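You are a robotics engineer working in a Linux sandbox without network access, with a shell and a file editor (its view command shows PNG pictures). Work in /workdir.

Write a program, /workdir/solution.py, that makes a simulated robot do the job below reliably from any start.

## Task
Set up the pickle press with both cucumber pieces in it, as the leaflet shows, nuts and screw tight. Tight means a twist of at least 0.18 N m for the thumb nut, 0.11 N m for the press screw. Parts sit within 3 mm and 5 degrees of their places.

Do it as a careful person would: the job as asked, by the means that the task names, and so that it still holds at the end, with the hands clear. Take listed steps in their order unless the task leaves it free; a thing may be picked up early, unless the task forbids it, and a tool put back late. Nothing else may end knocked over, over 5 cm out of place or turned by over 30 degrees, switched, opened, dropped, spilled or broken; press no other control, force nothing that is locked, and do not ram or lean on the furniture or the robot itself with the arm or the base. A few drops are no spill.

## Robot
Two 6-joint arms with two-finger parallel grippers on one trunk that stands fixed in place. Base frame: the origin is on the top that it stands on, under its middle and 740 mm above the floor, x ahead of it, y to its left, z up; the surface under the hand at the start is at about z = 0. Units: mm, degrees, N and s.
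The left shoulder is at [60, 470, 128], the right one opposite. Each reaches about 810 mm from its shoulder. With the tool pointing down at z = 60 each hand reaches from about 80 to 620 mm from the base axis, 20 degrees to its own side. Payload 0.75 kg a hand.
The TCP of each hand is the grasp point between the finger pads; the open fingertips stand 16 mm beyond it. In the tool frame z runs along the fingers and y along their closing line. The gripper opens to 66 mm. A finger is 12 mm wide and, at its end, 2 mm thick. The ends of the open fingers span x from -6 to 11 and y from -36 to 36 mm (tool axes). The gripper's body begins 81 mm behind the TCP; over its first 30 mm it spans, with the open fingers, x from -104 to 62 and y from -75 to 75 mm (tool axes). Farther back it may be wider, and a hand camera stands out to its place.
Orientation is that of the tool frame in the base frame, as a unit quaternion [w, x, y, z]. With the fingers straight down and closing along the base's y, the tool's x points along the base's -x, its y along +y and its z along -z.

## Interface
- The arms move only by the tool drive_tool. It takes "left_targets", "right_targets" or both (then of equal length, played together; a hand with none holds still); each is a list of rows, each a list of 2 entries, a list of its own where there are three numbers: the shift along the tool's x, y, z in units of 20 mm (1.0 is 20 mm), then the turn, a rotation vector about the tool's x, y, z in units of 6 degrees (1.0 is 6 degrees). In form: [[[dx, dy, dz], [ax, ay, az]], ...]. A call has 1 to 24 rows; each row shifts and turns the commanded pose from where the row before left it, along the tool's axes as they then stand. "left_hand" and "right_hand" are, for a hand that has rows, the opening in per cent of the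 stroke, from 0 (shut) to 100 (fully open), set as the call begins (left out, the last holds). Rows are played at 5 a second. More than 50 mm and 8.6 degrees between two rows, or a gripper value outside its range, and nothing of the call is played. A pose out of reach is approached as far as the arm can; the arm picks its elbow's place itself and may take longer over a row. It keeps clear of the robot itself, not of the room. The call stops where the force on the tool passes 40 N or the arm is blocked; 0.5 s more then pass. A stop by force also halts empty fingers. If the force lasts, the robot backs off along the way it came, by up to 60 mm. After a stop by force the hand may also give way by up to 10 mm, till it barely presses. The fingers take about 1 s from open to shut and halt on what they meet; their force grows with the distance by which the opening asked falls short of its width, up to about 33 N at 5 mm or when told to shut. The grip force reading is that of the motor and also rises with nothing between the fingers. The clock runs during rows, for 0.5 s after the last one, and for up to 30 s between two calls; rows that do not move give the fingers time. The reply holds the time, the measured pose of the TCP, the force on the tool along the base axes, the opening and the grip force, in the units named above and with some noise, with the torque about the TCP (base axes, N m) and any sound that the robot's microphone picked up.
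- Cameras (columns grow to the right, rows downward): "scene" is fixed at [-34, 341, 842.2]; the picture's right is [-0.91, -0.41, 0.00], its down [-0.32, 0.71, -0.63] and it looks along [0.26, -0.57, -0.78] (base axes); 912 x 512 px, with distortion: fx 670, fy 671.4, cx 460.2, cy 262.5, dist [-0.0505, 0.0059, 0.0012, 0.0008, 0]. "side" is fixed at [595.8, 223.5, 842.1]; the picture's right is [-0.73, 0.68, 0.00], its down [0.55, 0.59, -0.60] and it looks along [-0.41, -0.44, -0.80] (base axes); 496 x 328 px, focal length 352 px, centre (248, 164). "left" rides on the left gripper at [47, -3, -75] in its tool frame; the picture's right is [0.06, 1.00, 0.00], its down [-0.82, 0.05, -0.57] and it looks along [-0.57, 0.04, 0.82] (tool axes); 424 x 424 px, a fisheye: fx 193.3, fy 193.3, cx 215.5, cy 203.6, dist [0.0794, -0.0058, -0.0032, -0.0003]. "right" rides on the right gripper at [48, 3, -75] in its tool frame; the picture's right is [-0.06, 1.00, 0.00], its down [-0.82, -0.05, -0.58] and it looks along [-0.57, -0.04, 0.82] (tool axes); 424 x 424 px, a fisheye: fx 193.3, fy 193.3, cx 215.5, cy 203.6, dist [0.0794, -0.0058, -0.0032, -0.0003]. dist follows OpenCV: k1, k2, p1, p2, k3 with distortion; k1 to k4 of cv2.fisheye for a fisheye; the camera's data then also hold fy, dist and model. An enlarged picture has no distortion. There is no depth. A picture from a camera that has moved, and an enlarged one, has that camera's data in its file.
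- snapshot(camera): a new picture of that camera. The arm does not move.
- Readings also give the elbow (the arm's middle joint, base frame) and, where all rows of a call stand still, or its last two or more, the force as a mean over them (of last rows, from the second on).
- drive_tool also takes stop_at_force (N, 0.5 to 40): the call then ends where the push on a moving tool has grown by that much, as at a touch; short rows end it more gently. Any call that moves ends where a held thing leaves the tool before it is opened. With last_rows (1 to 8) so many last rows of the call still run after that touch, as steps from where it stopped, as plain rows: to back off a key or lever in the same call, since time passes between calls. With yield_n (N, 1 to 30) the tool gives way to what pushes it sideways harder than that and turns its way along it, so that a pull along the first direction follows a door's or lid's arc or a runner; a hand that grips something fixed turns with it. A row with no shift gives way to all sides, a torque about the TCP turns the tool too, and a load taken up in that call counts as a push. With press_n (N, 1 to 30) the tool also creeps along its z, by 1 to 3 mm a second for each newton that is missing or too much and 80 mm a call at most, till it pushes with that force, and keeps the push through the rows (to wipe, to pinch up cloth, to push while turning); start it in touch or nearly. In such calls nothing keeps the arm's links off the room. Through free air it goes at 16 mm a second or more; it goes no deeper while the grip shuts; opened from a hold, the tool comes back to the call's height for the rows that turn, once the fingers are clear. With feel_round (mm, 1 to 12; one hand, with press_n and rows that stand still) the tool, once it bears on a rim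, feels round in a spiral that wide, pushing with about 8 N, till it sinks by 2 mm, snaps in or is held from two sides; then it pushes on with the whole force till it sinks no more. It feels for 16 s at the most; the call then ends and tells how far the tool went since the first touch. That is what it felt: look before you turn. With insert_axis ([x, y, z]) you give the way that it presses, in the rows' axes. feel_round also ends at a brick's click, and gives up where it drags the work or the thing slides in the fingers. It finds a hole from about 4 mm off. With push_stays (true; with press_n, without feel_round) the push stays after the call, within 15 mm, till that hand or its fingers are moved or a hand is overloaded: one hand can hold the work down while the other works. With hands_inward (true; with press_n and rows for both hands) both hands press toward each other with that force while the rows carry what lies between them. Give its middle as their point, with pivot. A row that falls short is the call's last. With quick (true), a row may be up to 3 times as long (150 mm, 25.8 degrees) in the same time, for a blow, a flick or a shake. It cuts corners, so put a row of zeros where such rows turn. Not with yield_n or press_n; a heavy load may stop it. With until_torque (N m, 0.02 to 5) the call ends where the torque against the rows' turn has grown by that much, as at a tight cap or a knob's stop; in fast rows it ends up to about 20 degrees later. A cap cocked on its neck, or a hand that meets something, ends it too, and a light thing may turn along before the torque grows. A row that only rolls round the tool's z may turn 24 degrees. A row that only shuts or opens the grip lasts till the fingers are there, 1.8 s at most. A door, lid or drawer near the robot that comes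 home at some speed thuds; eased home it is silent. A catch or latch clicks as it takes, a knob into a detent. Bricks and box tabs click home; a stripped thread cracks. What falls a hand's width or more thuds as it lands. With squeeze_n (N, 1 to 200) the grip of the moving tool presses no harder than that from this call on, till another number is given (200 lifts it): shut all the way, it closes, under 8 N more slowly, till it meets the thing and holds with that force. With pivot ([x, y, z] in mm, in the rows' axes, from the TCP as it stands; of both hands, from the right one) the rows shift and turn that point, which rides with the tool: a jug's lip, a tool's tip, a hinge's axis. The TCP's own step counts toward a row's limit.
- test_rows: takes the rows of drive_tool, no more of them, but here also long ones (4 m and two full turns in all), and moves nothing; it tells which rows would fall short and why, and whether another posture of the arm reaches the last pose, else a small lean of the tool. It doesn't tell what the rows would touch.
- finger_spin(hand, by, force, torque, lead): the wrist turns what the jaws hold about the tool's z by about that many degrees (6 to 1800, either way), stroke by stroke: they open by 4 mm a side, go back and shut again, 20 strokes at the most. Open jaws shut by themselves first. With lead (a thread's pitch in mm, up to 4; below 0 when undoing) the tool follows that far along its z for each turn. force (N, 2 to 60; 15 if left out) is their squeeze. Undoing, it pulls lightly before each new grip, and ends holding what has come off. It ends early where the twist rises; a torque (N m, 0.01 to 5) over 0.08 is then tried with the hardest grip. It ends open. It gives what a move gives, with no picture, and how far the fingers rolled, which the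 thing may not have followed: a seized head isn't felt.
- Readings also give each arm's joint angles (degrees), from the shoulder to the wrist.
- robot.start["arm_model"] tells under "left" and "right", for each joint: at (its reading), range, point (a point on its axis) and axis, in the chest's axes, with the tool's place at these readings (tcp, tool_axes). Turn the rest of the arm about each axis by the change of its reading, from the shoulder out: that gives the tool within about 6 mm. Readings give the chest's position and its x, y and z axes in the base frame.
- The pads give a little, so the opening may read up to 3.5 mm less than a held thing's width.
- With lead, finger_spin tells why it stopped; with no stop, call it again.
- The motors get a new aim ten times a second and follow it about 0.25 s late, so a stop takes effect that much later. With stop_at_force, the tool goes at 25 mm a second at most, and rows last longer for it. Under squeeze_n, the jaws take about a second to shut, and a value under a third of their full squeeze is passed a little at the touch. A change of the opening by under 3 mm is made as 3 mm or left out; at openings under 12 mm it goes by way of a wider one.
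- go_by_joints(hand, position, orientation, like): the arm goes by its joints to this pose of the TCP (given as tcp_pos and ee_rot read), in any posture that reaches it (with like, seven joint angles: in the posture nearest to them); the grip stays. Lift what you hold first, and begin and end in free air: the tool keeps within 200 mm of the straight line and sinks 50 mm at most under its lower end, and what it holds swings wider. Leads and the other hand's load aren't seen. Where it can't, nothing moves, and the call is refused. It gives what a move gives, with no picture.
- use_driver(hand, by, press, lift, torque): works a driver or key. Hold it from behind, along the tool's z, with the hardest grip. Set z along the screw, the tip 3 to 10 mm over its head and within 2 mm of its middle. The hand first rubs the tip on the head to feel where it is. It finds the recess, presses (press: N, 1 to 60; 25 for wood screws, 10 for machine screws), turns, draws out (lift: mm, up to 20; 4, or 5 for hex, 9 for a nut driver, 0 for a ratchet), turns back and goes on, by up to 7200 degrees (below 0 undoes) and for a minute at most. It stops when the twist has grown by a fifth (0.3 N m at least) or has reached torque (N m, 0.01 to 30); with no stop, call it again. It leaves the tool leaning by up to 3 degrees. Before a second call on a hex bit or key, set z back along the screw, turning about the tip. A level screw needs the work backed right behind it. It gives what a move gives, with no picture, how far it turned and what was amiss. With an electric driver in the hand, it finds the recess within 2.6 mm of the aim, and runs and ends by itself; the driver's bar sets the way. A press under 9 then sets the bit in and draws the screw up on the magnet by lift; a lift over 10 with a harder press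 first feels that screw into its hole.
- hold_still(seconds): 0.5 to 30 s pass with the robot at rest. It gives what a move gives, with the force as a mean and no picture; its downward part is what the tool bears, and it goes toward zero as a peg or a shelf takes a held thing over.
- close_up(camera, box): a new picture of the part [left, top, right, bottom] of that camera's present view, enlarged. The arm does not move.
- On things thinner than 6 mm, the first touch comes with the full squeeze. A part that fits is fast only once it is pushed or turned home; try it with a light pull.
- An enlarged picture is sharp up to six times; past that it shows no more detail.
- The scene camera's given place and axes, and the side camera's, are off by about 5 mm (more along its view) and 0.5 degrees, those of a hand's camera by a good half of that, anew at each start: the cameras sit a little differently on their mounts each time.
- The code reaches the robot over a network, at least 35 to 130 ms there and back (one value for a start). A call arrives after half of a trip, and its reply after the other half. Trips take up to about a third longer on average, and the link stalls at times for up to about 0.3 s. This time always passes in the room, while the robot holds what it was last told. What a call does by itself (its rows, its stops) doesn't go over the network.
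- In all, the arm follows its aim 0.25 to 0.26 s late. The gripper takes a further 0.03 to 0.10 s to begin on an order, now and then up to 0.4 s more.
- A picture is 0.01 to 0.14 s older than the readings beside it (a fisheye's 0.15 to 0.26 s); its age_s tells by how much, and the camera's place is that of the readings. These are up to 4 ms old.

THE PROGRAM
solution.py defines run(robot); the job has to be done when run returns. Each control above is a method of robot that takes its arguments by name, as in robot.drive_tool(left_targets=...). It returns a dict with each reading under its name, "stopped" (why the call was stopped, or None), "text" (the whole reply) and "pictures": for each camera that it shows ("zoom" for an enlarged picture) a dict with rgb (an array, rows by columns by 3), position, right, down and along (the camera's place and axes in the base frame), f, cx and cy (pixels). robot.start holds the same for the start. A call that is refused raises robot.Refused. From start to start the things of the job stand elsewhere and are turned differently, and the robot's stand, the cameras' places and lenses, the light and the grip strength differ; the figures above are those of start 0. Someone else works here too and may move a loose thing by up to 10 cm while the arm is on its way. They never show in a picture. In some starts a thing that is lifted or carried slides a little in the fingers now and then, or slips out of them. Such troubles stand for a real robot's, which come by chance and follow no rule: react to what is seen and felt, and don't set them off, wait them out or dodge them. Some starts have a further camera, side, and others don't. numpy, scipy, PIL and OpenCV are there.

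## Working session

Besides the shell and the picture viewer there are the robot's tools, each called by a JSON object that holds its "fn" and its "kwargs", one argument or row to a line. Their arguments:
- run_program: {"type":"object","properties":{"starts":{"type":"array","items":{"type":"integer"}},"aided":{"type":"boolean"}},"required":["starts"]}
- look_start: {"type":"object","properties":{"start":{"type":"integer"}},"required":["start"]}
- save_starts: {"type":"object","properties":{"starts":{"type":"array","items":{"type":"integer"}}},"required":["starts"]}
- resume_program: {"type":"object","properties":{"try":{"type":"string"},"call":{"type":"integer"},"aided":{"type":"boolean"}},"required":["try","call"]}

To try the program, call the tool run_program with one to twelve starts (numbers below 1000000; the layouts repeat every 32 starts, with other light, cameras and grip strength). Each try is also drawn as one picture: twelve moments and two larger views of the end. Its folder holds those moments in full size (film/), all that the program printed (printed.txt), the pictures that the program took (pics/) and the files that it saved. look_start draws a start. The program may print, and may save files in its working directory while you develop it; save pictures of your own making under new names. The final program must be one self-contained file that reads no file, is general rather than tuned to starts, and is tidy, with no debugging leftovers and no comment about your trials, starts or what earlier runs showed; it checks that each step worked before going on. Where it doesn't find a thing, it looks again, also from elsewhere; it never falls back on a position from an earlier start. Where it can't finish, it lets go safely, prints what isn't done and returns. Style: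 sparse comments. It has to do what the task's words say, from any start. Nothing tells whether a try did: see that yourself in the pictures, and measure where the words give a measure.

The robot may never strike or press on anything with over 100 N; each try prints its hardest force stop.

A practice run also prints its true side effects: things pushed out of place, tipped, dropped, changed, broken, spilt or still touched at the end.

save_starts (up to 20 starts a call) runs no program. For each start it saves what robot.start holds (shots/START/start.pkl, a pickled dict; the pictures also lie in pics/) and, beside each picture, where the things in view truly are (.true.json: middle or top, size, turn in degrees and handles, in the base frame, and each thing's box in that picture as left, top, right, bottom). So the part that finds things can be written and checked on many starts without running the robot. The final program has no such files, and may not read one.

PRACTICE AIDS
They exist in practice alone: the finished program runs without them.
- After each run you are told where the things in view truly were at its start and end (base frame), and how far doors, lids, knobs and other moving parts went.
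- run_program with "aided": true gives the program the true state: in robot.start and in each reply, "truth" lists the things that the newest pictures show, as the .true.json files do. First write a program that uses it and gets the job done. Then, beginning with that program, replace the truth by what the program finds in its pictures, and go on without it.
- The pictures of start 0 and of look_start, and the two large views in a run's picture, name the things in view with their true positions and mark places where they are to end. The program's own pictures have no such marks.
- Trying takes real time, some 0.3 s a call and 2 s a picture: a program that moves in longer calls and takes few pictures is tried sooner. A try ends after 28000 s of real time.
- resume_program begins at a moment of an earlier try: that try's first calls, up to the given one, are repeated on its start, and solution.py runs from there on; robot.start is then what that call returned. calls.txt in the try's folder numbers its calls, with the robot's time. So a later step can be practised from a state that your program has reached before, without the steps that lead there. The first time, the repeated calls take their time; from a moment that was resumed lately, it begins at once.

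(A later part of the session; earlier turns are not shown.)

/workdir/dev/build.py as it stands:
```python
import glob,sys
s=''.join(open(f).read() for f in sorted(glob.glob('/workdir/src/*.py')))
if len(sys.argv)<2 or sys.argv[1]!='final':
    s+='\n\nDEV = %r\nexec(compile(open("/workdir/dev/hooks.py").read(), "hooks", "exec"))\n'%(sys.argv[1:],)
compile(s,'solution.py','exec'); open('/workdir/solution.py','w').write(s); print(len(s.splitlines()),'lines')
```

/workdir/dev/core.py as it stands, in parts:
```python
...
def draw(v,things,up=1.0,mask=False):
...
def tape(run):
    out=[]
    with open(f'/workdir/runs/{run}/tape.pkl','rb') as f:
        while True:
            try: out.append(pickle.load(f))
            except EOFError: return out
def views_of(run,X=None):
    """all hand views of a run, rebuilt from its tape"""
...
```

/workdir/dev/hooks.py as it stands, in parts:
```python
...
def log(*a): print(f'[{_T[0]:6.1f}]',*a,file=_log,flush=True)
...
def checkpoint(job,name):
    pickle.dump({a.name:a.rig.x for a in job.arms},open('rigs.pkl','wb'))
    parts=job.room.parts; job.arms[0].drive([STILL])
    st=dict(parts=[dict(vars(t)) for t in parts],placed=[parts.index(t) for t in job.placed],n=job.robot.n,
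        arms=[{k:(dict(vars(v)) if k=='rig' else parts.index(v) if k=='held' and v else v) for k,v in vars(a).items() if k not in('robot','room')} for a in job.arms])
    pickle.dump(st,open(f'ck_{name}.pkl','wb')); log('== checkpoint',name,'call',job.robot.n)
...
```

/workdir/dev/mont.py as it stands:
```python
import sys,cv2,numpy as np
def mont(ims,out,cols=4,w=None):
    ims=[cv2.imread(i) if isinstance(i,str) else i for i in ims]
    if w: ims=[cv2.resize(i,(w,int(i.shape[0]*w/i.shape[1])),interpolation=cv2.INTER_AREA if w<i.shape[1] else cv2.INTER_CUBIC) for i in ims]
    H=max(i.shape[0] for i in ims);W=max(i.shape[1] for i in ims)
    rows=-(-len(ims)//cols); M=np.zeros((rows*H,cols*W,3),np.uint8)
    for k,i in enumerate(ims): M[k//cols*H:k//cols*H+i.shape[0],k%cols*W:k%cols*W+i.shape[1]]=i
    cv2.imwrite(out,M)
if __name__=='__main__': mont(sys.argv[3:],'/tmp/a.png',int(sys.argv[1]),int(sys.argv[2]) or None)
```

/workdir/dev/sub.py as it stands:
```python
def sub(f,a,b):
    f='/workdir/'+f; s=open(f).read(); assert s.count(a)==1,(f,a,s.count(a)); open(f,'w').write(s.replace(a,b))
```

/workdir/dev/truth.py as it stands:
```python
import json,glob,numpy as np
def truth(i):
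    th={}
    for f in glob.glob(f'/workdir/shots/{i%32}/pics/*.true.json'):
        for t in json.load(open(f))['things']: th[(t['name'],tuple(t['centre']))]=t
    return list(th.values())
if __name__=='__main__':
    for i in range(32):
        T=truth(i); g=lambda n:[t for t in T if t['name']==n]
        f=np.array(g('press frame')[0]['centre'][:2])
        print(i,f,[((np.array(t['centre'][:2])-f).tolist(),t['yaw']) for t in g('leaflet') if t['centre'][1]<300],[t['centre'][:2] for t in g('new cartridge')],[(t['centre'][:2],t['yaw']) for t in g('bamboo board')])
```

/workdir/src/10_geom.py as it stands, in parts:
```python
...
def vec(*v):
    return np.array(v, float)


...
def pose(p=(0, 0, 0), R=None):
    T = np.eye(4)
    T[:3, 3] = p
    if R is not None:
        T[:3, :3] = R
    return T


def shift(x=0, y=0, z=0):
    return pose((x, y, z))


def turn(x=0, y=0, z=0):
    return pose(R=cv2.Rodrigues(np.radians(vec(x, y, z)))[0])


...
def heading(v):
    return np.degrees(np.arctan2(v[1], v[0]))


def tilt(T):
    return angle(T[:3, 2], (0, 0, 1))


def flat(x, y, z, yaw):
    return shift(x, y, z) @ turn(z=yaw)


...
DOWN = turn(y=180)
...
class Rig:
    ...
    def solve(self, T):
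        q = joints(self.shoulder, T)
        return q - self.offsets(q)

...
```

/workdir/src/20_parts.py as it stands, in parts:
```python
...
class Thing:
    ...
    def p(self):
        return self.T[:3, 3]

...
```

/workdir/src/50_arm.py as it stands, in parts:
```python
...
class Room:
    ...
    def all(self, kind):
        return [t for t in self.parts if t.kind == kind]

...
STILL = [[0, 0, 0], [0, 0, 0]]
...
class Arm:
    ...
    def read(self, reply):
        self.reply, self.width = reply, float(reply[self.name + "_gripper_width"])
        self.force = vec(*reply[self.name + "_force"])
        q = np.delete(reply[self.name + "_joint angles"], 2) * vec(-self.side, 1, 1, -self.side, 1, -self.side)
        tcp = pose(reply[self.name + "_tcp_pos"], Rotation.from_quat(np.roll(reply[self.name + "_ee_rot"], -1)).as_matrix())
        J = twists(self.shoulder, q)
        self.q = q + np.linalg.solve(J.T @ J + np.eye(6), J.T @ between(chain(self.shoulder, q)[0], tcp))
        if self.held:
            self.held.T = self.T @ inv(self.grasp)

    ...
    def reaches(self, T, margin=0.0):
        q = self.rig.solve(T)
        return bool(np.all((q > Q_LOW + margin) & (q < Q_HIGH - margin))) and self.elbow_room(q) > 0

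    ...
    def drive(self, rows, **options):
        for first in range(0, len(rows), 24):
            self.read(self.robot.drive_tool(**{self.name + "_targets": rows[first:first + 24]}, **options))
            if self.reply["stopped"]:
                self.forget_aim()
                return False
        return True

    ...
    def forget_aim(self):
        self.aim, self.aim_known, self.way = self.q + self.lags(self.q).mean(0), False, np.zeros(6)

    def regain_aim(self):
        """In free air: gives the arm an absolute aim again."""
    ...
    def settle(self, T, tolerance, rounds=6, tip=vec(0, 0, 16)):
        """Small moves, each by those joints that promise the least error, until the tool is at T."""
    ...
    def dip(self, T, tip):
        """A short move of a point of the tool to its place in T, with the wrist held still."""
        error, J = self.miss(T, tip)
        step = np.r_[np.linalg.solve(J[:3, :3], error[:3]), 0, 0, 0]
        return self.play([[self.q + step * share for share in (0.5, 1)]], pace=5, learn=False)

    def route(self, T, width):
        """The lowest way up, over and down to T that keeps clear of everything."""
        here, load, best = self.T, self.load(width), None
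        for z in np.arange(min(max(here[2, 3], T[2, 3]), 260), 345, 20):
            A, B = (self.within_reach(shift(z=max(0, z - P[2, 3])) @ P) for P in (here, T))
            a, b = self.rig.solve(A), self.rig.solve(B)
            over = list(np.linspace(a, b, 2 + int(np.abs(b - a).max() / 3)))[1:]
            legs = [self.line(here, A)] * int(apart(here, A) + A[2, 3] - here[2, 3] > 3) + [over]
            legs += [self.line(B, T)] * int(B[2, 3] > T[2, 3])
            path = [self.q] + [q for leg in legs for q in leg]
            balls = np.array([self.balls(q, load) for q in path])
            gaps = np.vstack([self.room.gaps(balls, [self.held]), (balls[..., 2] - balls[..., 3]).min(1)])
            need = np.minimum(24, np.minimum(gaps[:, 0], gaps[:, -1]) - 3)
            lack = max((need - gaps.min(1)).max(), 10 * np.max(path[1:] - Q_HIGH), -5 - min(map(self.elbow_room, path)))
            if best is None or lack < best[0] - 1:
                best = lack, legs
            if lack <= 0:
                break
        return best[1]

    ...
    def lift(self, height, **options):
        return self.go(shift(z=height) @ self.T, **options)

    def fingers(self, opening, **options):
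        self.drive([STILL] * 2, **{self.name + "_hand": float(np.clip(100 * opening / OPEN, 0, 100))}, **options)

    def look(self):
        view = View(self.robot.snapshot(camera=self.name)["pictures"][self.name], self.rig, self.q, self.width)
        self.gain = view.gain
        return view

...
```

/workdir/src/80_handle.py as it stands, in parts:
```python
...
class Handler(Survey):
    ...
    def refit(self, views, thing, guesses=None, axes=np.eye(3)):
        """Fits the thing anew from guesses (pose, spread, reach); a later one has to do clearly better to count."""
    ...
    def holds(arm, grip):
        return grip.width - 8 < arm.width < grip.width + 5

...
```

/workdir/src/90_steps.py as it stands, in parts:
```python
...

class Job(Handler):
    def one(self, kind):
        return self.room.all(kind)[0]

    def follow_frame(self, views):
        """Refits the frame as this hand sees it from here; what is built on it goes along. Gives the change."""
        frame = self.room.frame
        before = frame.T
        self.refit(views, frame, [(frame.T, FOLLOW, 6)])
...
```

```bash
cd /workdir && cat > /tmp/t.py <<'E'
import sys; sys.path.insert(0,'/workdir/dev')
from core import *
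T=tape('019_start32')
for i,(n,k,r) in enumerate(T):
    if r.get('truth') and n=='snapshot':
        tr=r['truth']; last=tr
        tr=tr if isinstance(tr,list) else tr['things']
        print(i,[(x['name'][:11],x['centre'],x.get('yaw')) for x in tr if 'frame' in x['name'] or 'nut' in x['name']])
print(last)
print(T[3][2]['text'])
E
python3 /tmp/t.py; cat runs/019_start32/printed.txt; cat /tmp/t2.py
```

```text
3 [('thumb nut', [394.0, -80.0, 124.0], -176.0), ('thumb nut', [147.0, -366.0, 8.0], 79.0), ('press frame', [394.0, -170.0, 62.0], -90.0)]
10 [('thumb nut', [391.0, -81.0, 122.0], -142.0), ('thumb nut', [147.0, -366.0, 8.0], 79.0), ('press frame', [393.0, -171.0, 62.0], -89.0)]
17 [('thumb nut', [391.0, -81.0, 121.0], -106.0), ('thumb nut', [147.0, -366.0, 8.0], 79.0), ('press frame', [393.0, -171.0, 62.0], -89.0)]
24 [('thumb nut', [388.0, -82.0, 120.0], -70.0), ('thumb nut', [147.0, -366.0, 8.0], 79.0), ('press frame', [391.0, -172.0, 62.0], -88.0)]
31 [('thumb nut', [386.0, -82.0, 119.0], -34.0), ('thumb nut', [147.0, -366.0, 8.0], 79.0), ('press frame', [390.0, -172.0, 62.0], -87.0)]
38 [('thumb nut', [386.0, -82.0, 118.0], 3.0), ('thumb nut', [147.0, -366.0, 8.0], 79.0), ('press frame', [390.0, -172.0, 62.0], -87.0)]
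45 [('thumb nut', [384.0, -83.0, 117.0], 39.0), ('thumb nut', [147.0, -366.0, 8.0], 79.0), ('press frame', [389.0, -172.0, 62.0], -87.0)]
60 [('thumb nut', [346.0, -99.0, 117.0], 2.0), ('thumb nut', [147.0, -366.0, 8.0], 79.0), ('press frame', [369.0, -186.0, 62.0], -75.0)]
[{'name': 'enamel dish', 'centre': [368.0, -186.0, 47.0], 'size': [130.0, 85.0, 50.0], 'yaw': 105.0, 'tilt': 0, 'foot_top_z': [22.0, 72.0]}, {'name': 'drop lid', 'centre': [367.0, -186.0, 71.0], 'size': [118.0, 73.0, 30.0], 'yaw': -76.0, 'tilt': 0, 'foot_top_z': [56.0, 86.0]}, {'name': 'yoke bar', 'centre': [369.0, -186.0, 100.0], 'size': [216.0, 34.0, 16.0], 'yaw': -75.0, 'tilt': 0, 'foot_top_z': [92.0, 108.0]}, {'name': 'thumb nut', 'centre': [346.0, -99.0, 117.0], 'size': [28.0, 27.0, 16.0], 'yaw': 2.0, 'tilt': 0, 'foot_top_z': [109.0, 125.0]}, {'name': 'thumb nut', 'centre': [147.0, -366.0, 8.0], 'size': [28.0, 27.0, 16.0], 'yaw': 79.0, 'tilt': 0, 'foot_top_z': [0.0, 16.0]}, {'name': 'press screw', 'centre': [388.0, -335.0, 21.0], 'size': [42.0, 42.0, 60.0], 'yaw': -5.0, 'tilt': 90, 'foot_top_z': [0.0, 42.0]}, {'name': 'lock knob', 'centre': [355.0, 420.0, 159.0], 'size': [34.0, 32.0, 18.0], 'yaw': -90.0, 'tilt': 0, 'foot_top_z': [150.0, 168.0]}, {'name': 'press frame', 'centre': [369.0, -186.0, 62.0], 'size': [224.0, 130.0, 124.0], 'yaw': -75.0, 'tilt': 0, 'foot_top_z': [0.0, 124.0]}, {'name': 'filter housing', 'centre': [355.0, 420.0, 87.0], 'size': [78.0, 78.0, 126.0], 'yaw': 90.0, 'tilt': 0, 'foot_top_z': [24.0, 150.0]}, {'name': 'leaflet', 'centre': [582.0, -160.0, 133.0], 'size': [420.0, 193.0, 265.0], 'yaw': -92.0, 'tilt': 0, 'foot_top_z': [0.0, 265.0]}, {'name': 'stained cartridge', 'centre': [355.0, 420.0, 70.0], 'size': [54.0, 54.0, 75.0], 'yaw': 90.0, 'tilt': 0, 'foot_top_z': [32.0, 107.0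]}, {'name': 'bamboo board', 'centre': [189.0, -3.0, 5.0], 'size': [100.0, 112.0, 9.0], 'yaw': -105.0, 'tilt': 0, 'foot_top_z': [0.0, 9.0]}, {'name': 'new cartridge', 'centre': [335.0, 250.0, 38.0], 'size': [54.0, 54.0, 75.0], 'yaw': 90.0, 'tilt': 0, 'foot_top_z': [0.0, 75.0]}, {'name': 'screw stand', 'centre': [300.0, -348.0, 11.0], 'size': [48.0, 48.0, 22.0], 'yaw': -90.0, 'tilt': 0, 'foot_top_z': [0.0, 22.0]}, {'name': 'steel tray', 'centre': [335.0, 610.0, 14.0], 'size': [130.0, 130.0, 28.0], 'yaw': -90.0, 'tilt': 0, 'foot_top_z': [0.0, 28.0]}, {'name': 'leaflet', 'centre': [614.0, 450.0, 133.0], 'size': [420.0, 193.0, 265.0], 'yaw': -90.0, 'tilt': 0, 'foot_top_z': [0.0, 265.0]}]
taken
import numpy as np,sys
np.set_printoptions(precision=2,suppress=True,linewidth=200)
L=open(sys.argv[1]+'/friction.txt').readlines()
for l in L[int(sys.argv[2]):int(sys.argv[3])]:
    w=l.split(); v=np.array(w[3:],float); q0,des,aim,q,way=v[:30].reshape(5,6)
    print(w[0][0],w[1],' '.join(f'{d:6.2f}>{m:6.2f}({g:5.2f})|' for d,m,g in zip(des-q0,q-q0,aim-q)))
```

```bash
cd /workdir && cat > /tmp/e.py <<'E'
import sys; sys.path.insert(0,'/workdir/dev')
from sub import sub
sub('src/50_arm.py','''    def route(self, T, width):''','''    def roll(self, by, still=1, **options):
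        """Turns the last joint alone; tells whether nothing stopped it."""
        count = 1 + int(abs(by) / 23.5)
        self.aim = self.aim + vec(0, 0, 0, 0, 0, by)
        return self.drive([[[0, 0, 0], [0, 0, by / count / 6]]] * count + [STILL] * still, **options)

    def rolled(self, T):
        """T, turned about its z to where the last joint stands now."""
        return T @ turn(z=self.q[5] - self.rig.solve(T)[5])

    def route(self, T, width):''')
sub('src/50_arm.py','''        self.force = vec(*reply[self.name + "_force"])
''','''        self.force, self.twist = vec(*reply[self.name + "_force"]), reply[self.name + "_ft_torque"][2]
''')
E
python3 /tmp/e.py
cat > dev/x.py <<'E'
room=job.room; arm=job.arms[0]; nut=arm.held
def say(tag): log(tag,arm.T[:3,3],'q5',arm.q[5].round(1),'lag',(arm.aim-arm.q),'w',arm.width,'F',arm.force,'M',arm.reply['right_ft_torque'],arm.reply['right_finger_force'])
def tru():
    arm.look(); log('     TRUE',[(x['centre'],x['yaw']) for x in _TR if x['name']=='press frame' or (x['name']=='thumb nut' and x['centre'][2]>50)])
say('begin'); arm.held=None
T=arm.T.copy(); T[2,3]=130; tip=vec(0,0,12)
log('tilt',tilt(T))
for k in range(9):
    arm.fingers(40)
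    arm.roll(-160-arm.aim[5]); say('back')
    arm.regain_aim()
    arm.settle(arm.rolled(T),vec(1,1,1.5,1.5,1.5,9),3,tip); say('set')
    arm.fingers(0,squeeze_n=12); say('shut')
    arm.dip(shift(z=-2)@arm.rolled(T),tip)
    ok=arm.roll(160-arm.aim[5],until_torque=0.15); say('turn'); tru()
    if not ok: break
checkpoint(job,'tighten_nuts')
arm.drive([STILL]*5); say('rest')
arm.fingers(40); say('open'); arm.roll(-arm.q[5]); arm.regain_aim(); arm.settle(arm.rolled(T),vec(1,1,1.5,1.5,1.5,9),3,tip); say('set'); tru()
arm.fingers(0,squeeze_n=200); say('shut')
for k in range(12):
    arm.roll(1.0,still=3); say('more')
    if k%3==2: tru()
arm.fingers(40); arm.lift(40); tru()
E
python3 dev/build.py x 018_start32 tighten_nuts
```

```text
1456 lines
```

{"fn": "resume_program", "kwargs": {
  "try": "018_start32",
  "call": 196,
  "aided": true
}}

```text
start 32: the program ran to its end; ended at 392 s after 61 calls; force stops 0; side effects: none; picture: runs/020_start32/film.png
truly, at the start (base frame, mm): enamel dish middle [412.0, 57.0, 25.0], turned 92.0 degrees; cucumber piece middle [198.0, -188.0, 15.0], turned -81.0 degrees; cucumber piece middle [219.0, -11.0, 21.0], turned -105.0 degrees; drop lid middle [370.0, -448.0, 15.0], turned 161.0 degrees; yoke bar middle [269.0, -195.0, 8.0], turned -83.0 degrees; thumb nut middle [164.0, -303.0, 8.0], turned -12.0 degrees; thumb nut middle [147.0, -366.0, 8.0], turned 79.0 degrees; press screw middle [388.0, -335.0, 21.0], turned -5.0 degrees; lock knob middle [355.0, 420.0, 159.0], turned -90.0 degrees; filter housing middle [355.0, 420.0, 87.0], turned 90.0 degrees; stained cartridge middle [355.0, 420.0, 70.0], turned 90.0 degrees; leaflet middle [614.0, 450.0, 133.0], turned -90.0 degrees; screw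 stand middle [300.0, -348.0, 11.0], turned -90.0 degrees; steel tray middle [335.0, 610.0, 14.0], turned -90.0 degrees; new cartridge middle [335.0, 250.0, 38.0], turned 90.0 degrees; press frame middle [395.0, -170.0, 62.0], turned -90.0 degrees
truly, at the end (base frame, mm): enamel dish middle [378.0, -147.0, 47.0], turned 76.0 degrees; drop lid middle [376.0, -147.0, 71.0], turned -105.0 degrees; yoke bar middle [378.0, -147.0, 100.0], turned -104.0 degrees; thumb nut middle [401.0, -60.0, 120.0], turned 95.0 degrees; thumb nut middle [147.0, -366.0, 8.0], turned 79.0 degrees; press screw middle [388.0, -335.0, 21.0], turned -5.0 degrees; lock knob middle [355.0, 420.0, 159.0], turned -90.0 degrees; filter housing middle [355.0, 420.0, 87.0], turned 90.0 degrees; stained cartridge middle [355.0, 420.0, 70.0], turned 90.0 degrees; screw stand middle [300.0, -348.0, 11.0], turned -90.0 degrees; new cartridge middle [335.0, 250.0, 38.0], turned 90.0 degrees; steel tray middle [335.0, 610.0, 14.0], turned -90.0 degrees; press frame middle [379.0, -147.0, 62.0], turned -104.0 degrees; leaflet middle [614.0, 450.0, 133.0], turned -90.0 degrees; leaflet middle [582.0, -160.0, 133.0], turned -92.0 degrees
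```

```bash
cd /workdir && cut -c1-230 runs/020_start32/log.txt
```

```text
[   0.0] begin [394.54 -81.11 138.28] q5 -7.1 lag [ 0.05 -3.31  0.8  -0.01 -0.55  0.26] w 26.0 F [6.6 7.8 0.6] M [-0.01, 0.03, 0.02] 31.2
[   0.0] tilt 175.9146182363001
[ 304.8] back [393.64 -82.11 141.16] q5 -160.0 lag [ 0.04 -2.8   0.46  0.   -0.57 -0.02] w 40.0 F [-1.  -1.6 -3.3] M [0.09, -0.13, 0.0] 0.1
[ 307.2]   settle [  0.87   0.96 -11.16] -> [-0.37  0.26 -0.53 -0.33  0.44 -0.  ] 2 True
[ 307.2] set [394.79 -81.46 130.54] q5 -160.0 lag [ 0.05 -2.77  0.26  0.19 -0.67 -0.02] w 40.0 F [ 0.7 -0.8 -2.1] M [-0.03, 0.08, 0.04] 0.1
[ 308.9] shut [394.6  -80.47 131.94] q5 -160.0 lag [ 0.04 -2.69  0.38 -0.02 -0.62 -0.02] w 26.4 F [ 3.5  3.8 -0.3] M [-0.08, 0.11, 0.0] 11.6
[ 310.9]   dip [-0.35 -0.71 -3.03] F [-3.5 -2.5  1.7]
[ 314.7] turn [394.68 -80.48 129.13] q5 159.6 lag [-0.13 -0.75  0.62 -0.13 -0.39  0.35] w 26.3 F [1.5 3.5 5.6] M [-0.07, 0.06, 0.03] 11.2
[ 314.7]      TRUE [([395.0, -80.0, 122.0], 38.0), ([395.0, -170.0, 62.0], -90.0)]
[ 319.6] back [394.87 -82.28 126.95] q5 -159.3 lag [-0.08 -0.8   0.28  0.14 -0.39 -0.7 ] w 40.3 F [-3.  -4.3 -1. ] M [0.15, -0.06, -0.02] 0.1
[ 320.9]   settle [-0.36  1.1   3.05] -> [-0.76 -0.11 -1.35 -0.22  0.02  0.08] 1 True
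[ 320.9] set [395.3  -81.06 131.35] q5 -159.3 lag [ 0.07 -0.91  0.44  0.11 -0.75  0.01] w 40.3 F [-7.  -7.4 -2.4] M [0.09, -0.08, -0.01] 0.0
[ 322.7] shut [394.81 -80.35 131.17] q5 -159.3 lag [-0.02 -0.96  0.49  0.1  -0.74 -0.03] w 26.6 F [-5.1 -6.7  0.2] M [0.15, -0.03, 0.05] 12.3
[ 324.1]   dip [-0.29 -0.91 -2.46] F [ 3.8  4.8 10. ]
[ 327.8] turn [394.9  -80.34 128.47] q5 159.6 lag [-0.11 -0.75  0.52 -0.17 -0.26  0.4 ] w 26.3 F [1.4 3.3 2.8] M [0.01, 0.07, 0.05] 11.3
[ 327.8]      TRUE [([395.0, -80.0, 121.0], 74.0), ([395.0, -170.0, 62.0], -90.0)]
[ 332.7] back [394.8  -81.75 125.59] q5 -159.9 lag [-0.1  -0.87  0.16  0.05 -0.22 -0.11] w 40.3 F [0.1 0.6 2. ] M [-0.03, 0.01, -0.03] 0.0
[ 336.4]   settle [-0.16  0.65  4.41] -> [-0.89 -0.96 -0.76 -0.32 -0.23  0.89] 3 True
[ 336.4] set [395.5  -80.25 130.76] q5 -159.2 lag [-0.07 -0.93  0.98  0.04 -0.47 -0.11] w 40.3 F [0.1 1.2 2.1] M [0.05, -0.07, -0.01] 0.1
[ 338.3] shut [395.19 -80.05 130.46] q5 -159.2 lag [-0.13 -0.96  0.97  0.1  -0.48 -0.07] w 26.6 F [1.6 2.1 5.4] M [-0.01, 0.04, -0.01] 11.5
[ 339.5]   dip [-0.31 -0.83 -1.68] F [1.7 3.4 5.7]
[ 343.1] turn [393.49 -80.46 126.98] q5 159.7 lag [-0.24 -0.88  0.67 -0.19 -0.28  0.25] w 26.3 F [0.2 2.1 2.3] M [0.05, 0.06, 0.04] 10.4
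[ 343.1]      TRUE [([394.0, -80.0, 120.0], 111.0), ([394.0, -170.0, 62.0], -90.0)]
[ 348.2] back [394.28 -83.15 125.7 ] q5 -159.4 lag [-0.05 -0.9   0.43  0.01 -0.48 -0.64] w 40.4 F [-0.1 -0.1  0.9] M [0.02, 0.04, -0.02] 0.2
[ 349.5]   settle [0.51 2.13 4.28] -> [-0.8  -0.23 -1.18 -0.18 -0.52  0.83] 1 True
[ 349.5] set [395.5  -80.95 131.18] q5 -158.8 lag [ 0.16 -0.94  0.33 -0.03 -0.59  0.27] w 40.3 F [-1.7 -1.6 -1.1] M [-0.09, 0.04, 0.0] 0.1
[ 351.5] shut [391.85 -76.83 131.68] q5 -158.5 lag [-0.39 -1.02  0.59 -0.2  -0.63 -0.05] w 26.2 F [-1.6  0.7  2.4] M [-0.03, 0.04, -0.04] 10.8
[ 352.9]   dip [ 2.14 -4.43 -2.38] F [5.1 9.3 8.6]
[ 355.4] STOPPED drive_tool stopped in row 6 (right hand): the held thing left the tool; the commanded pose is now the measured one
[ 355.4]   > drive_tool 226 | stopped in row 6 (right hand): the held thing left the tool; the commanded pose is now the measured one
[ 355.4] turn [396.55 -87.73 128.43] q5 -32.7 lag [-0.03 -2.18  0.56  0.05 -0.5   0.11] w 0.0 F [2.5 1.9 2.6] M [-0.04, 0.01, -0.01] 0.9
[ 355.4]      TRUE [([389.0, -65.0, 120.0], 132.0), ([376.0, -154.0, 62.0], -98.0)]
[ 356.4] == checkpoint tighten_nuts call 228
[ 358.0] rest [396.46 -87.93 128.24] q5 -32.7 lag [ 0.   -2.15  0.48 -0.01 -0.48  0.13] w 0.0 F [3.  2.4 1.2] M [-0.11, 0.09, -0.01] 0.0
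[ 359.6] open [396.74 -88.25 128.13] q5 -32.7 lag [ 0.01 -2.17  0.49  0.08 -0.51  0.09] w 40.0 F [2.5 2.  0.6] M [-0.13, 0.02, 0.02] 0.1
[ 365.4]   settle [4.05 7.58 2.76] -> [ 2.2   0.09 -0.37 -0.49 -0.16  0.45] 3 False
[ 365.4] set [392.39 -81.35 130.37] q5 -0.4 lag [-0.21 -2.77  0.44 -0.36 -0.85  0.14] w 40.3 F [ 0.8  4.3 -0.1] M [-0.06, 0.08, 0.04] 0.8
[ 365.4]      TRUE [([393.0, -61.0, 120.0], 103.0), ([375.0, -150.0, 62.0], -101.0)]
[ 367.2] shut [392.3  -80.75 130.56] q5 -0.4 lag [-0.33 -2.56  0.11 -0.19 -0.4   0.13] w 0.0 F [4.3 6.3 1.9] M [-0.07, 0.12, 0.0] 22.7
[ 368.7] more [393.98 -82.55 130.86] q5 0.6 lag [-0.06 -2.41 -0.09 -0.18 -0.27  0.15] w 0.0 F [-0.8 -1.3 -1.5] M [0.11, -0.09, -0.02] 22.4
[ 370.1] more [394.08 -82.75 131.65] q5 1.2 lag [-0.03 -2.33 -0.07 -0.19 -0.32  0.53] w 0.0 F [-0.8  0.5 -1.8] M [0.11, -0.1, 0.0] 21.8
[ 371.5] more [394.29 -82.84 132.04] q5 2.4 lag [-0.01 -2.29 -0.06 -0.17 -0.3   0.32] w 0.0 F [ 0.3  0.8 -0.4] M [-0.05, 0.0, 0.02] 22.2
[ 371.5]      TRUE [([400.0, -60.0, 120.0], 138.0), ([379.0, -148.0, 62.0], -104.0)]
[ 373.1] more [394.38 -82.76 132.43] q5 3.5 lag [-0.01 -2.27 -0.02 -0.19 -0.31  0.21] w 0.0 F [ 3.7  4.9 -0.3] M [-0.08, 0.07, 0.01] 22.4
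[ 374.5] more [394.27 -82.76 132.54] q5 4.3 lag [-0.01 -2.24 -0.05 -0.19 -0.3   0.45] w 0.0 F [4.2 5.4 0. ] M [-0.09, 0.07, 0.01] 22.2
[ 375.9] more [394.58 -82.66 132.04] q5 5.3 lag [ 0.   -2.23 -0.16 -0.18 -0.11  0.49] w 0.0 F [6.4 7.1 1. ] M [-0.14, 0.07, 0.02] 22.2
[ 375.9]      TRUE [([400.0, -60.0, 120.0], 138.0), ([379.0, -148.0, 62.0], -104.0)]
[ 377.5] more [394.49 -82.76 132.15] q5 6.7 lag [ 0.   -2.16 -0.25 -0.19 -0.05  0.02] w 0.0 F [5.1 5.5 0.5] M [-0.07, 0.07, 0.01] 22.4
[ 378.9] more [394.49 -82.85 132.34] q5 7.4 lag [ 0.01 -2.12 -0.29 -0.19 -0.02  0.34] w 0.0 F [4.1 4.5 1. ] M [-0.07, 0.05, -0.01] 21.8
[ 380.4] more [394.48 -82.96 132.53] q5 8.2 lag [ 0.02 -2.08 -0.33 -0.19 -0.    0.53] w 0.0 F [4.  5.1 1. ] M [-0.07, 0.09, 0.01] 22.3
[ 380.4]      TRUE [([400.0, -60.0, 120.0], 138.0), ([379.0, -148.0, 62.0], -104.0)]
[ 382.0] more [395.37 -83.56 132.43] q5 9.9 lag [ 0.01 -2.06 -0.38  0.15  0.08 -0.13] w 0.0 F [4.3 5.1 0.7] M [-0.13, 0.06, -0.01] 22.8
[ 383.5] more [394.78 -84.34 132.94] q5 10.4 lag [ 0.   -2.01 -0.38  0.17 -0.2   0.32] w 0.0 F [3.1 2.6 0.2] M [-0.12, 0.08, -0.01] 22.0
[ 384.9] more [394.88 -84.24 133.23] q5 11.5 lag [ 0.01 -1.98 -0.38  0.16 -0.16  0.23] w 0.0 F [ 2.2  1.1 -0.7] M [-0.1, 0.1, -0.02] 21.9
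[ 384.9]      TRUE [([400.0, -60.0, 120.0], 138.0), ([379.0, -148.0, 62.0], -104.0)]
[ 387.9]      TRUE [([401.0, -60.0, 120.0], 95.0), ([379.0, -147.0, 62.0], -104.0)]
[ 391.9] wall 175
```

```bash
cd /workdir && python3 - <<'E'
import sys; sys.path.insert(0,'/workdir/dev')
from core import *
arms,V=views_of('020_start32'); print([v.n for v in V])
ims=[cv2.resize(draw(v,[])[120:400,70:350],None,fx=2,fy=2) for v in V[:6]]
mont(ims,'/tmp/a.png',3,480)
E
```

```text
[204, 211, 220, 227, 236, 241, 245, 249, 253, 256]
```

View /tmp/a.png

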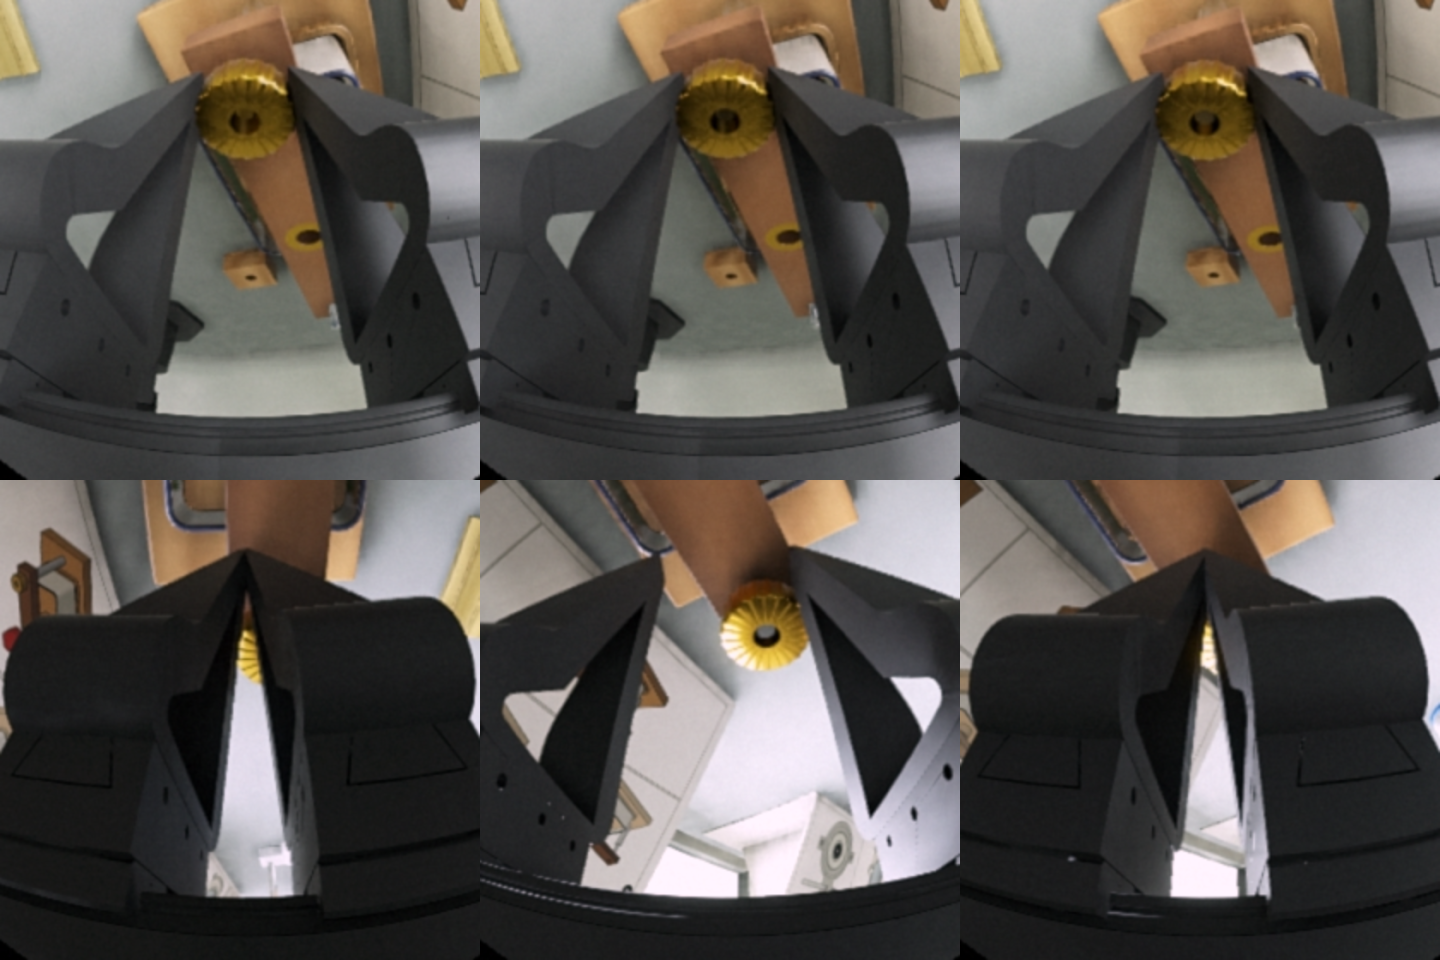

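```bash
cd /workdir && cat > src/85_thread.py <<'E'


# ---------------------------------------------------------------- turning threads

SWEEP = 158.0

# Height of the pads' middle on the part, the fingers' opening, the part's width, its pitch, and the twist to give it.
Thread = namedtuple("Thread", "level opening width pitch twist")
THREADS = {"nut": Thread(11.5, 46, 28, 1.25, 0.3), "screw": Thread(-2, 60, 40, 1.5, 0.2)}
PAD = vec(0, 0, 11)


class Turner(Handler):
    """Runs a nut or screw down its thread, stroke by stroke."""

    @staticmethod
    def axle(arm, thing):
        """The hand's pose on the part, as upright as the arm can reach."""
        middle = thing.p + (0, 0, THREADS[thing.kind].level)
        for lean in range(0, 10, 2):
            T = flat(*middle, heading(middle - arm.shoulder)) @ turn(y=-lean) @ DOWN @ pose(-PAD)
            if arm.reaches(shift(z=4) @ T, 1):
                break
        return arm.rolled(T)

    def regrip(self, arm, thing, roll, squeeze):
        """Opens, rolls the hand back, looks where the part is and takes it again."""
        thread, arm.held = THREADS[thing.kind], None
        arm.fingers(thread.opening)
        arm.regain_aim()
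        arm.dip(shift(z=2) @ self.axle(arm, thing), PAD)
        arm.roll(roll - arm.aim[5], still=2)
        view = arm.look()
        self.refit([view], thing, [(flat(*thing.p, 0), vec(3, 3, 1.5, 0.3, 0.3, 0.1), 5)])
        arm.settle(self.axle(arm, thing), vec(1.2, 1.2, 2, 1.5, 1.5, 9), 3, PAD)
        arm.fingers(0, squeeze_n=squeeze)
        return self.holds(arm, thread)

    @staticmethod
    def stroke(arm, thing):
        """One sweep of the wrist, following the thread down; tells whether the twist rose."""
        by = SWEEP - arm.aim[5]
        sink = THREADS[thing.kind].pitch * by / 360
        arm.dip(shift(z=-sink) @ arm.T, PAD)
        thing.T = shift(z=-sink) @ thing.T
        return not arm.roll(by, until_torque=0.12)
E
sed -i 's/^class Job(Handler):/class Job(Turner):/' src/90_steps.py
cat > dev/x.py <<'E'
room=job.room; arm=job.arms[0]; nut=arm.held
def say(tag): log(tag,arm.T[:3,3],'q5',arm.q[5].round(1),'lag',(arm.aim-arm.q),'w',arm.width,'F',arm.force,'M',arm.reply['right_ft_torque'],arm.reply['right_finger_force'])
def tru():
    log('     TRUE',[(x['centre'],x['yaw']) for x in _TR if x['name']=='press frame' or (x['name']=='thumb nut' and x['centre'][2]>50)])
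nut.T=flat(*nut.p[:2],115.5,0)
for k in range(10):
    ok=job.regrip(arm,nut,-SWEEP,12); say('grip'); tru()
    if not ok: break
    r=job.stroke(arm,nut); say('turn')
    if r: break
checkpoint(job,'tighten_nuts')
arm.drive([STILL]*5); say('rest')
job.regrip(arm,nut,0,200); say('grip'); tru()
for k in range(12):
    arm.roll(1.0,still=3); say('more')
    if k%3==2: arm.look(); tru()
arm.fingers(46); arm.lift(40); arm.look(); tru()
E
python3 dev/build.py x 018_start32 tighten_nuts
```

```text
1502 lines
```

{"fn": "resume_program", "kwargs": {
  "try": "018_start32",
  "call": 196,
  "aided": true
}}

```text
start 32: the program ran to its end; ended at 460 s after 92 calls; force stops 0; side effects: none; picture: runs/021_start32/film.png
truly, at the start (base frame, mm): enamel dish middle [412.0, 57.0, 25.0], turned 92.0 degrees; cucumber piece middle [198.0, -188.0, 15.0], turned -81.0 degrees; cucumber piece middle [219.0, -11.0, 21.0], turned -105.0 degrees; drop lid middle [370.0, -448.0, 15.0], turned 161.0 degrees; yoke bar middle [269.0, -195.0, 8.0], turned -83.0 degrees; thumb nut middle [164.0, -303.0, 8.0], turned -12.0 degrees; thumb nut middle [147.0, -366.0, 8.0], turned 79.0 degrees; press screw middle [388.0, -335.0, 21.0], turned -5.0 degrees; lock knob middle [355.0, 420.0, 159.0], turned -90.0 degrees; filter housing middle [355.0, 420.0, 87.0], turned 90.0 degrees; stained cartridge middle [355.0, 420.0, 70.0], turned 90.0 degrees; leaflet middle [614.0, 450.0, 133.0], turned -90.0 degrees; screw stand middle [300.0, -348.0, 11.0], turned -90.0 degrees; steel tray middle [335.0, 610.0, 14.0], turned -90.0 degrees; new cartridge middle [335.0, 250.0, 38.0], turned 90.0 degrees; press frame middle [395.0, -170.0, 62.0], turned -90.0 degrees
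truly, at the end (base frame, mm): enamel dish middle [392.0, -170.0, 47.0], turned 91.0 degrees; drop lid middle [392.0, -171.0, 71.0], turned -90.0 degrees; yoke bar middle [393.0, -171.0, 100.0], turned -89.0 degrees; thumb nut middle [391.0, -81.0, 116.0], turned -38.0 degrees; thumb nut middle [147.0, -366.0, 8.0], turned 79.0 degrees; press screw middle [388.0, -335.0, 21.0], turned -5.0 degrees; lock knob middle [355.0, 420.0, 159.0], turned -90.0 degrees; filter housing middle [355.0, 420.0, 87.0], turned 90.0 degrees; stained cartridge middle [355.0, 420.0, 70.0], turned 90.0 degrees; screw stand middle [300.0, -348.0, 11.0], turned -90.0 degrees; new cartridge middle [335.0, 250.0, 38.0], turned 90.0 degrees; press frame middle [392.0, -171.0, 62.0], turned -89.0 degrees; steel tray middle [335.0, 610.0, 14.0], turned -90.0 degrees; leaflet middle [614.0, 450.0, 133.0], turned -90.0 degrees; leaflet middle [582.0, -160.0, 133.0], turned -92.0 degrees
```

```bash
cd /workdir && cut -c1-200 runs/021_start32/log.txt | sed 's/  */ /g'
```

```text
[ 304.6] dip [-0.23 0.34 -0.98] F [-3.1 -2.7 -0.4]
[ 307.0] refit #200 True nut [394.37 -81.64 114.45] h-0.0 t0.0 s0.82/33 TRUE [395.0, -80.0, 123.0] -9.0
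[ 310.9] settle [-0.07 -1.12 -5.41] -> [-0.07 0.47 -2.45 -0.27 0.59 -0.02] 3 False
[ 312.9] grip [392.94 -82.4 136.5 ] q5 -157.8 lag [-0.27 -2.62 0.21 -0.01 -0.35 -0.13] w 26.3 F [5.6 6.2 1.4] M [-0.11, 0.06, 0.06] 11.4
[ 312.9] TRUE [([395.0, -80.0, 123.0], -6.0), ([395.0, -170.0, 62.0], -90.0)]
[ 314.8] dip [-0.11 -0.45 -0.99] F [-7. -5.3 0.4]
[ 318.4] turn [394.05 -82.6 135.31] q5 157.6 lag [-0.1 -0.89 0.23 -0.03 -0.65 0.47] w 26.3 F [-3.2 -4.5 0.2] M [0.01, -0.1, 0.0] 11.0
[ 321.6] dip [0.53 0.07 0.16] F [6.3 6.6 0.7]
[ 325.5] refit #210 True nut [394.32 -81.64 113.01] h-0.0 t0.0 s0.82/33 TRUE [395.0, -80.0, 122.0] 40.0
[ 326.9] settle [ 0.78 0.73 -2.76] -> [ 0.11 -0.11 -1.2 -0.23 0.52 0.24] 1 True
[ 329.1] grip [394.27 -81.09 136.8 ] q5 -157.3 lag [-0.09 -0.52 -0.18 0.15 -0.25 -0.09] w 27.1 F [-4. -4. 0.7] M [0.1, -0.04, 0.03] 11.1
[ 329.1] TRUE [([395.0, -80.0, 122.0], 40.0), ([395.0, -170.0, 62.0], -90.0)]
[ 330.4] dip [ 0.01 0. -1.11] F [-8.3 -9.7 -0.1]
[ 334.0] turn [394.66 -80.81 135.81] q5 157.7 lag [ 0.01 -0.78 0.29 -0.08 -1.03 0.37] w 26.2 F [-5.6 -6.7 2.1] M [-0.12, 0.09, 0.03] 11.3
[ 337.3] dip [-0.42 -0.17 -0.2 ] F [5.6 7.1 0.6]
[ 341.1] refit #218 True nut [394.77 -80.96 111.55] h-0.0 t0.0 s0.78/31 TRUE [396.0, -79.0, 121.0] 77.0
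[ 342.5] settle [ 0.89 0.71 -3.56] -> [ 0.97 0.41 0.24 -0.18 0.52 -0.16] 1 True
[ 344.7] grip [393.15 -81.31 134. ] q5 -157.7 lag [-0.1 -2.84 0.66 0.08 -0.63 -0.08] w 27.2 F [4. 6. 0.7] M [-0.09, 0.15, -0.01] 10.3
[ 344.7] TRUE [([396.0, -79.0, 121.0], 77.0), ([395.0, -169.0, 62.0], -90.0)]
[ 346.8] dip [-0. -0.11 -0.89] F [-0.1 0.5 6.9]
[ 350.4] turn [394.15 -80.52 132.5 ] q5 157.8 lag [-0.1 -0.58 0.69 0.22 -0.36 0.19] w 26.3 F [-0.1 -0.9 3.4] M [0.06, -0.14, 0.06] 11.0
[ 354.0] dip [-1.75 -1.28 -1.94] F [ 0.9 1.5 -2.4]
[ 357.9] refit #226 True nut [394.4 -80.97 110.45] h-0.0 t0.0 s0.85/34 TRUE [395.0, -79.0, 120.0] 114.0
[ 359.3] settle [-3.54 -2.13 -8.8 ] -> [-0.08 1.1 0.46 -0.87 0.55 -0.06] 1 True
[ 361.6] grip [393.05 -81.31 132.6 ] q5 -158.0 lag [-0.04 -2.67 0.62 0.02 -0.56 -0.02] w 27.2 F [6.9 7.5 0.2] M [-0.1, 0.09, -0.01] 10.4
[ 361.6] TRUE [([395.0, -79.0, 120.0], 114.0), ([395.0, -169.0, 62.0], -90.0)]
[ 363.6] dip [ 0.11 -0.01 -0.99] F [0. 0.7 7.4]
[ 367.5] turn [393.94 -81.13 130.69] q5 157.3 lag [ 0.06 -0.49 0.44 0.01 -0.27 0.67] w 26.6 F [-0.4 -1.7 1.1] M [0.05, -0.06, 0.06] 9.8
[ 371.4] dip [-0.81 -0.67 -1.61] F [ 0.3 0.9 -2.6]
[ 375.3] refit #234 True nut [394.14 -80.95 109.64] h0.0 t0.0 s0.80/32 TRUE [395.0, -79.0, 119.0] 152.0
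[ 379.2] settle [-2.83 -1.47 -8.01] -> [ 0.56 -1.3 -0.68 -0.23 -0.26 -0.72] 3 False
[ 381.4] grip [394.58 -80.38 132.73] q5 -158.5 lag [ 0.07 -0.62 0.13 0.19 -0.5 0.27] w 27.4 F [-2.2 -3.9 3.7] M [-0.1, -0.01, 0.04] 12.0
[ 381.4] TRUE [([395.0, -79.0, 119.0], 152.0), ([395.0, -169.0, 62.0], -90.0)]
[ 382.6] dip [ 0.03 -0.05 -1.1 ] F [-6.7 -7. -0.4]
[ 386.3] turn [394.46 -80.2 131.14] q5 157.3 lag [ 0.08 -0.72 0.39 0.03 -0.74 0.47] w 27.4 F [-0.4 -2.7 5.8] M [-0.09, 0.15, 0.06] 10.6
[ 389.6] dip [ 0.02 0. -0.79] F [5.2 6.7 0.8]
[ 393.5] refit #244 True nut [394.36 -80.88 108.91] h0.0 t0.0 s0.80/32 TRUE [395.0, -79.0, 118.0] -164.0
[ 397.4] settle [-0.03 2.06 -3.52] -> [ 1.21 -0.1 -0.61 -0.44 0.01 -0.08] 3 False
[ 399.6] grip [392.54 -81.42 129.42] q5 -157.9 lag [ 0.01 -2.54 0.38 -0.2 -0.51 0.11] w 27.4 F [3.2 4.6 0.6] M [-0.08, 0.08, -0.01] 11.3
[ 399.6] TRUE [([395.0, -79.0, 118.0], -163.0), ([395.0, -169.0, 62.0], -90.0)]
[ 401.4] dip [-0.02 -0.08 -1. ] F [-5.4 -7.2 0.8]
[ 405.8] turn [393.13 -81.14 127.83] q5 157.6 lag [-0.04 -0.56 0.39 0.19 -0.58 0.29] w 27.0 F [-1.4 -2.1 3.7] M [-0.04, 0.01, 0.04] 10.4
[ 409.5] dip [-1.58 -0.57 -1.57] F [-0.3 0.5 -2.9]
[ 413.3] refit #254 True nut [393.45 -80.72 108.31] h0.0 t0.0 s0.85/34 TRUE [394.0, -79.0, 117.0] -112.0
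[ 414.8] settle [-3.91 -1.29 -8.36] -> [-0.15 0.89 -0.39 -0.75 0.61 -0.31] 1 True
[ 416.8] grip [392.14 -81.42 129.5 ] q5 -158.7 lag [-0.07 -2.57 0.51 0.12 -0.51 0.18] w 26.2 F [3.8 6.5 0.3] M [-0.12, 0.04, -0.01] 11.2
[ 416.8] TRUE [([394.0, -79.0, 117.0], -112.0), ([394.0, -169.0, 62.0], -90.0)]
[ 418.6] dip [ 0.09 -0.1 -0.91] F [-5.9 -5.3 4.9]
[ 422.1] STOPPED drive_tool stopped in row 15 (right hand): the torque grew by the amount asked; the commanded pose is now the measured one
[ 422.1] > drive_tool 258 | stopped in row 15 (right hand): the torque grew by the amount asked; the commanded pose is now the measured one
[ 422.1] turn [388.68 -75.61 127.8 ] q5 127.0 lag [-0.11 -1.78 0.38 0.06 -0.77 0.02] w 26.2 F [-0.4 6.1 -0.1] M [0.07, 0.05, -0.12] 8.2
[ 422.9] == checkpoint tighten_nuts call 259
[ 424.6] rest [388.07 -75.33 127.8 ] q5 124.8 lag [-0.13 -1.8 0.42 -0.07 -0.86 2.21] w 25.1 F [-1.9 3.5 0.4] M [0.24, 0.0, -0.02] 11.5
[ 428.7] dip [0.86 1.23 1.53] F [6.7 8.7 1.1]
[ 430.9] refit #265 True nut [390.66 -81.54 106.91] h0.0 t0.0 s0.82/33 TRUE [391.0, -81.0, 116.0] -36.0
[ 433.6] settle [-3.11 0.64 -1.47] -> [-0.37 -1.17 1.88 -0.55 -0.02 -0.37] 2 True
[ 435.1] grip [391.55 -80.72 127.53] q5 -0.6 lag [ 0.1 -0.52 -0.52 0.27 0.03 0.01] w 27.0 F [-2.6 -5. 1.9] M [-0.06, -0.24, 0.04] 30.4
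[ 435.1] TRUE [([391.0, -81.0, 116.0], -36.0), ([392.0, -171.0, 62.0], -89.0)]
[ 436.5] more [391.55 -80.72 127.53] q5 -0.3 lag [ 0.09 -0.52 -0.52 0.27 0.03 0.73] w 27.0 F [-3.1 -6.3 0.9] M [0.04, -0.09, 0.22] 30.6
[ 437.9] more [391.84 -80.73 127.43] q5 0.3 lag [ 0.11 -0.55 -0.49 0.28 0.05 1.13] w 27.0 F [-3.8 -4.8 2.2] M [0.0, -0.06, 0.18] 31.0
[ 439.3] more [391.85 -80.72 127.44] q5 1.6 lag [ 0.12 -0.57 -0.46 0.28 0.01 0.89] w 27.0 F [-1.8 -4.8 1.5] M [0.05, -0.04, 0.2] 30.9
[ 439.3] TRUE [([391.0, -81.0, 116.0], -37.0), ([392.0, -171.0, 62.0], -89.0)]
[ 440.9] more [391.95 -80.71 127.43] q5 2.3 lag [ 0.11 -0.59 -0.43 0.3 -0. 1.18] w 27.0 F [-2.4 -4.3 1.3] M [-0.02, -0.07, 0.17] 30.8
[ 442.3] more [392.15 -80.51 127.42] q5 3.6 lag [ 0.14 -0.59 -0.43 0.24 0.08 0.9 ] w 27.0 F [2.1 0.6 4.9] M [-0.14, 0.03, 0.19] 31.2
[ 443.8] more [392.15 -80.51 127.42] q5 4.3 lag [ 0.14 -0.59 -0.43 0.25 0.08 1.14] w 27.0 F [ 2. -0.1 5.6] M [-0.09, 0.13, 0.18] 31.0
[ 443.8] TRUE [([391.0, -81.0, 116.0], -38.0), ([392.0, -171.0, 62.0], -89.0)]
[ 445.4] more [392.24 -80.52 127.33] q5 5.4 lag [ 0.14 -0.59 -0.44 0.27 0.11 1.08] w 26.9 F [ 0. -0.6 2.4] M [-0.03, -0.04, 0.14] 31.0
[ 446.8] more [392.23 -80.63 127.33] q5 6.6 lag [ 0.14 -0.67 -0.3 0.28 -0.07 0.81] w 26.9 F [ 0.2 -0.7 3.4] M [-0.03, 0.1, 0.15] 30.8
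[ 448.3] more [392.23 -80.63 127.33] q5 7.5 lag [ 0.14 -0.67 -0.3 0.29 -0.07 0.92] w 26.9 F [-0.3 -1. 1.9] M [-0.06, 0.03, 0.19] 31.4
[ 448.3] TRUE [([391.0, -81.0, 116.0], -38.0), ([392.0, -171.0, 62.0], -89.0)]
[ 449.9] more [392.34 -80.62 127.32] q5 8.6 lag [ 0.16 -0.69 -0.28 0.25 -0.07 0.84] w 26.8 F [-0.4 -2.6 2. ] M [0.0, -0.05, 0.1] 30.6
[ 451.3] more [392.34 -80.53 127.52] q5 9.8 lag [ 0.15 -0.68 -0.26 0.25 -0.08 0.62] w 26.6 F [-0.3 -1.4 2.6] M [-0.07, 0.0, 0.08] 30.5
[ 452.8] more [392.33 -80.52 127.42] q5 11.1 lag [ 0.15 -0.68 -0.26 0.26 -0.07 0.35] w 26.6 F [ 1. -1.1 2.5] M [-0.09, 0.0, 0.06] 31.0
[ 452.8] TRUE [([391.0, -81.0, 116.0], -38.0), ([392.0, -171.0, 62.0], -89.0)]
[ 455.6] TRUE [([391.0, -81.0, 116.0], -38.0), ([392.0, -171.0, 62.0], -89.0)]
[ 459.6] wall 313
```

```bash
cd /workdir && cat > dev/x.py <<'E'
room=job.room; arm=job.arms[0]; nut=min(room.all('nut'),key=lambda t:-t.p[2])
def say(tag): log(tag,arm.T[:3,3],'q5',arm.q[5].round(1),'lag',(arm.aim-arm.q)[5].round(2),'w',arm.width,'M',arm.twist,arm.reply['right_finger_force'])
def tru():
    arm.look(); log('     TRUE',[(x['centre'],x['yaw']) for x in _TR if x['name']=='press frame' or (x['name']=='thumb nut' and x['centre'][2]>50)])
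job.regrip(arm,nut,0,200); say('grip'); tru()
for k in range(12):
    arm.roll(2.5,still=0); say('more')
    if k%2==1: tru()
job.regrip(arm,nut,0,200); say('grip'); tru()
for k in range(8):
    arm.roll(-1.5,still=0); say('less')
    if k%2==1: tru()
job.regrip(arm,nut,0,200); say('grip'); tru()
r=robot.finger_spin(hand='right',by=40,force=30,torque=0.3); arm.read(r); arm.forget_aim(); say('spin'); tru()
arm.fingers(46); arm.lift(40); tru()
E
python3 dev/build.py x 021_start32 tighten_nuts
```

```text
1502 lines
```

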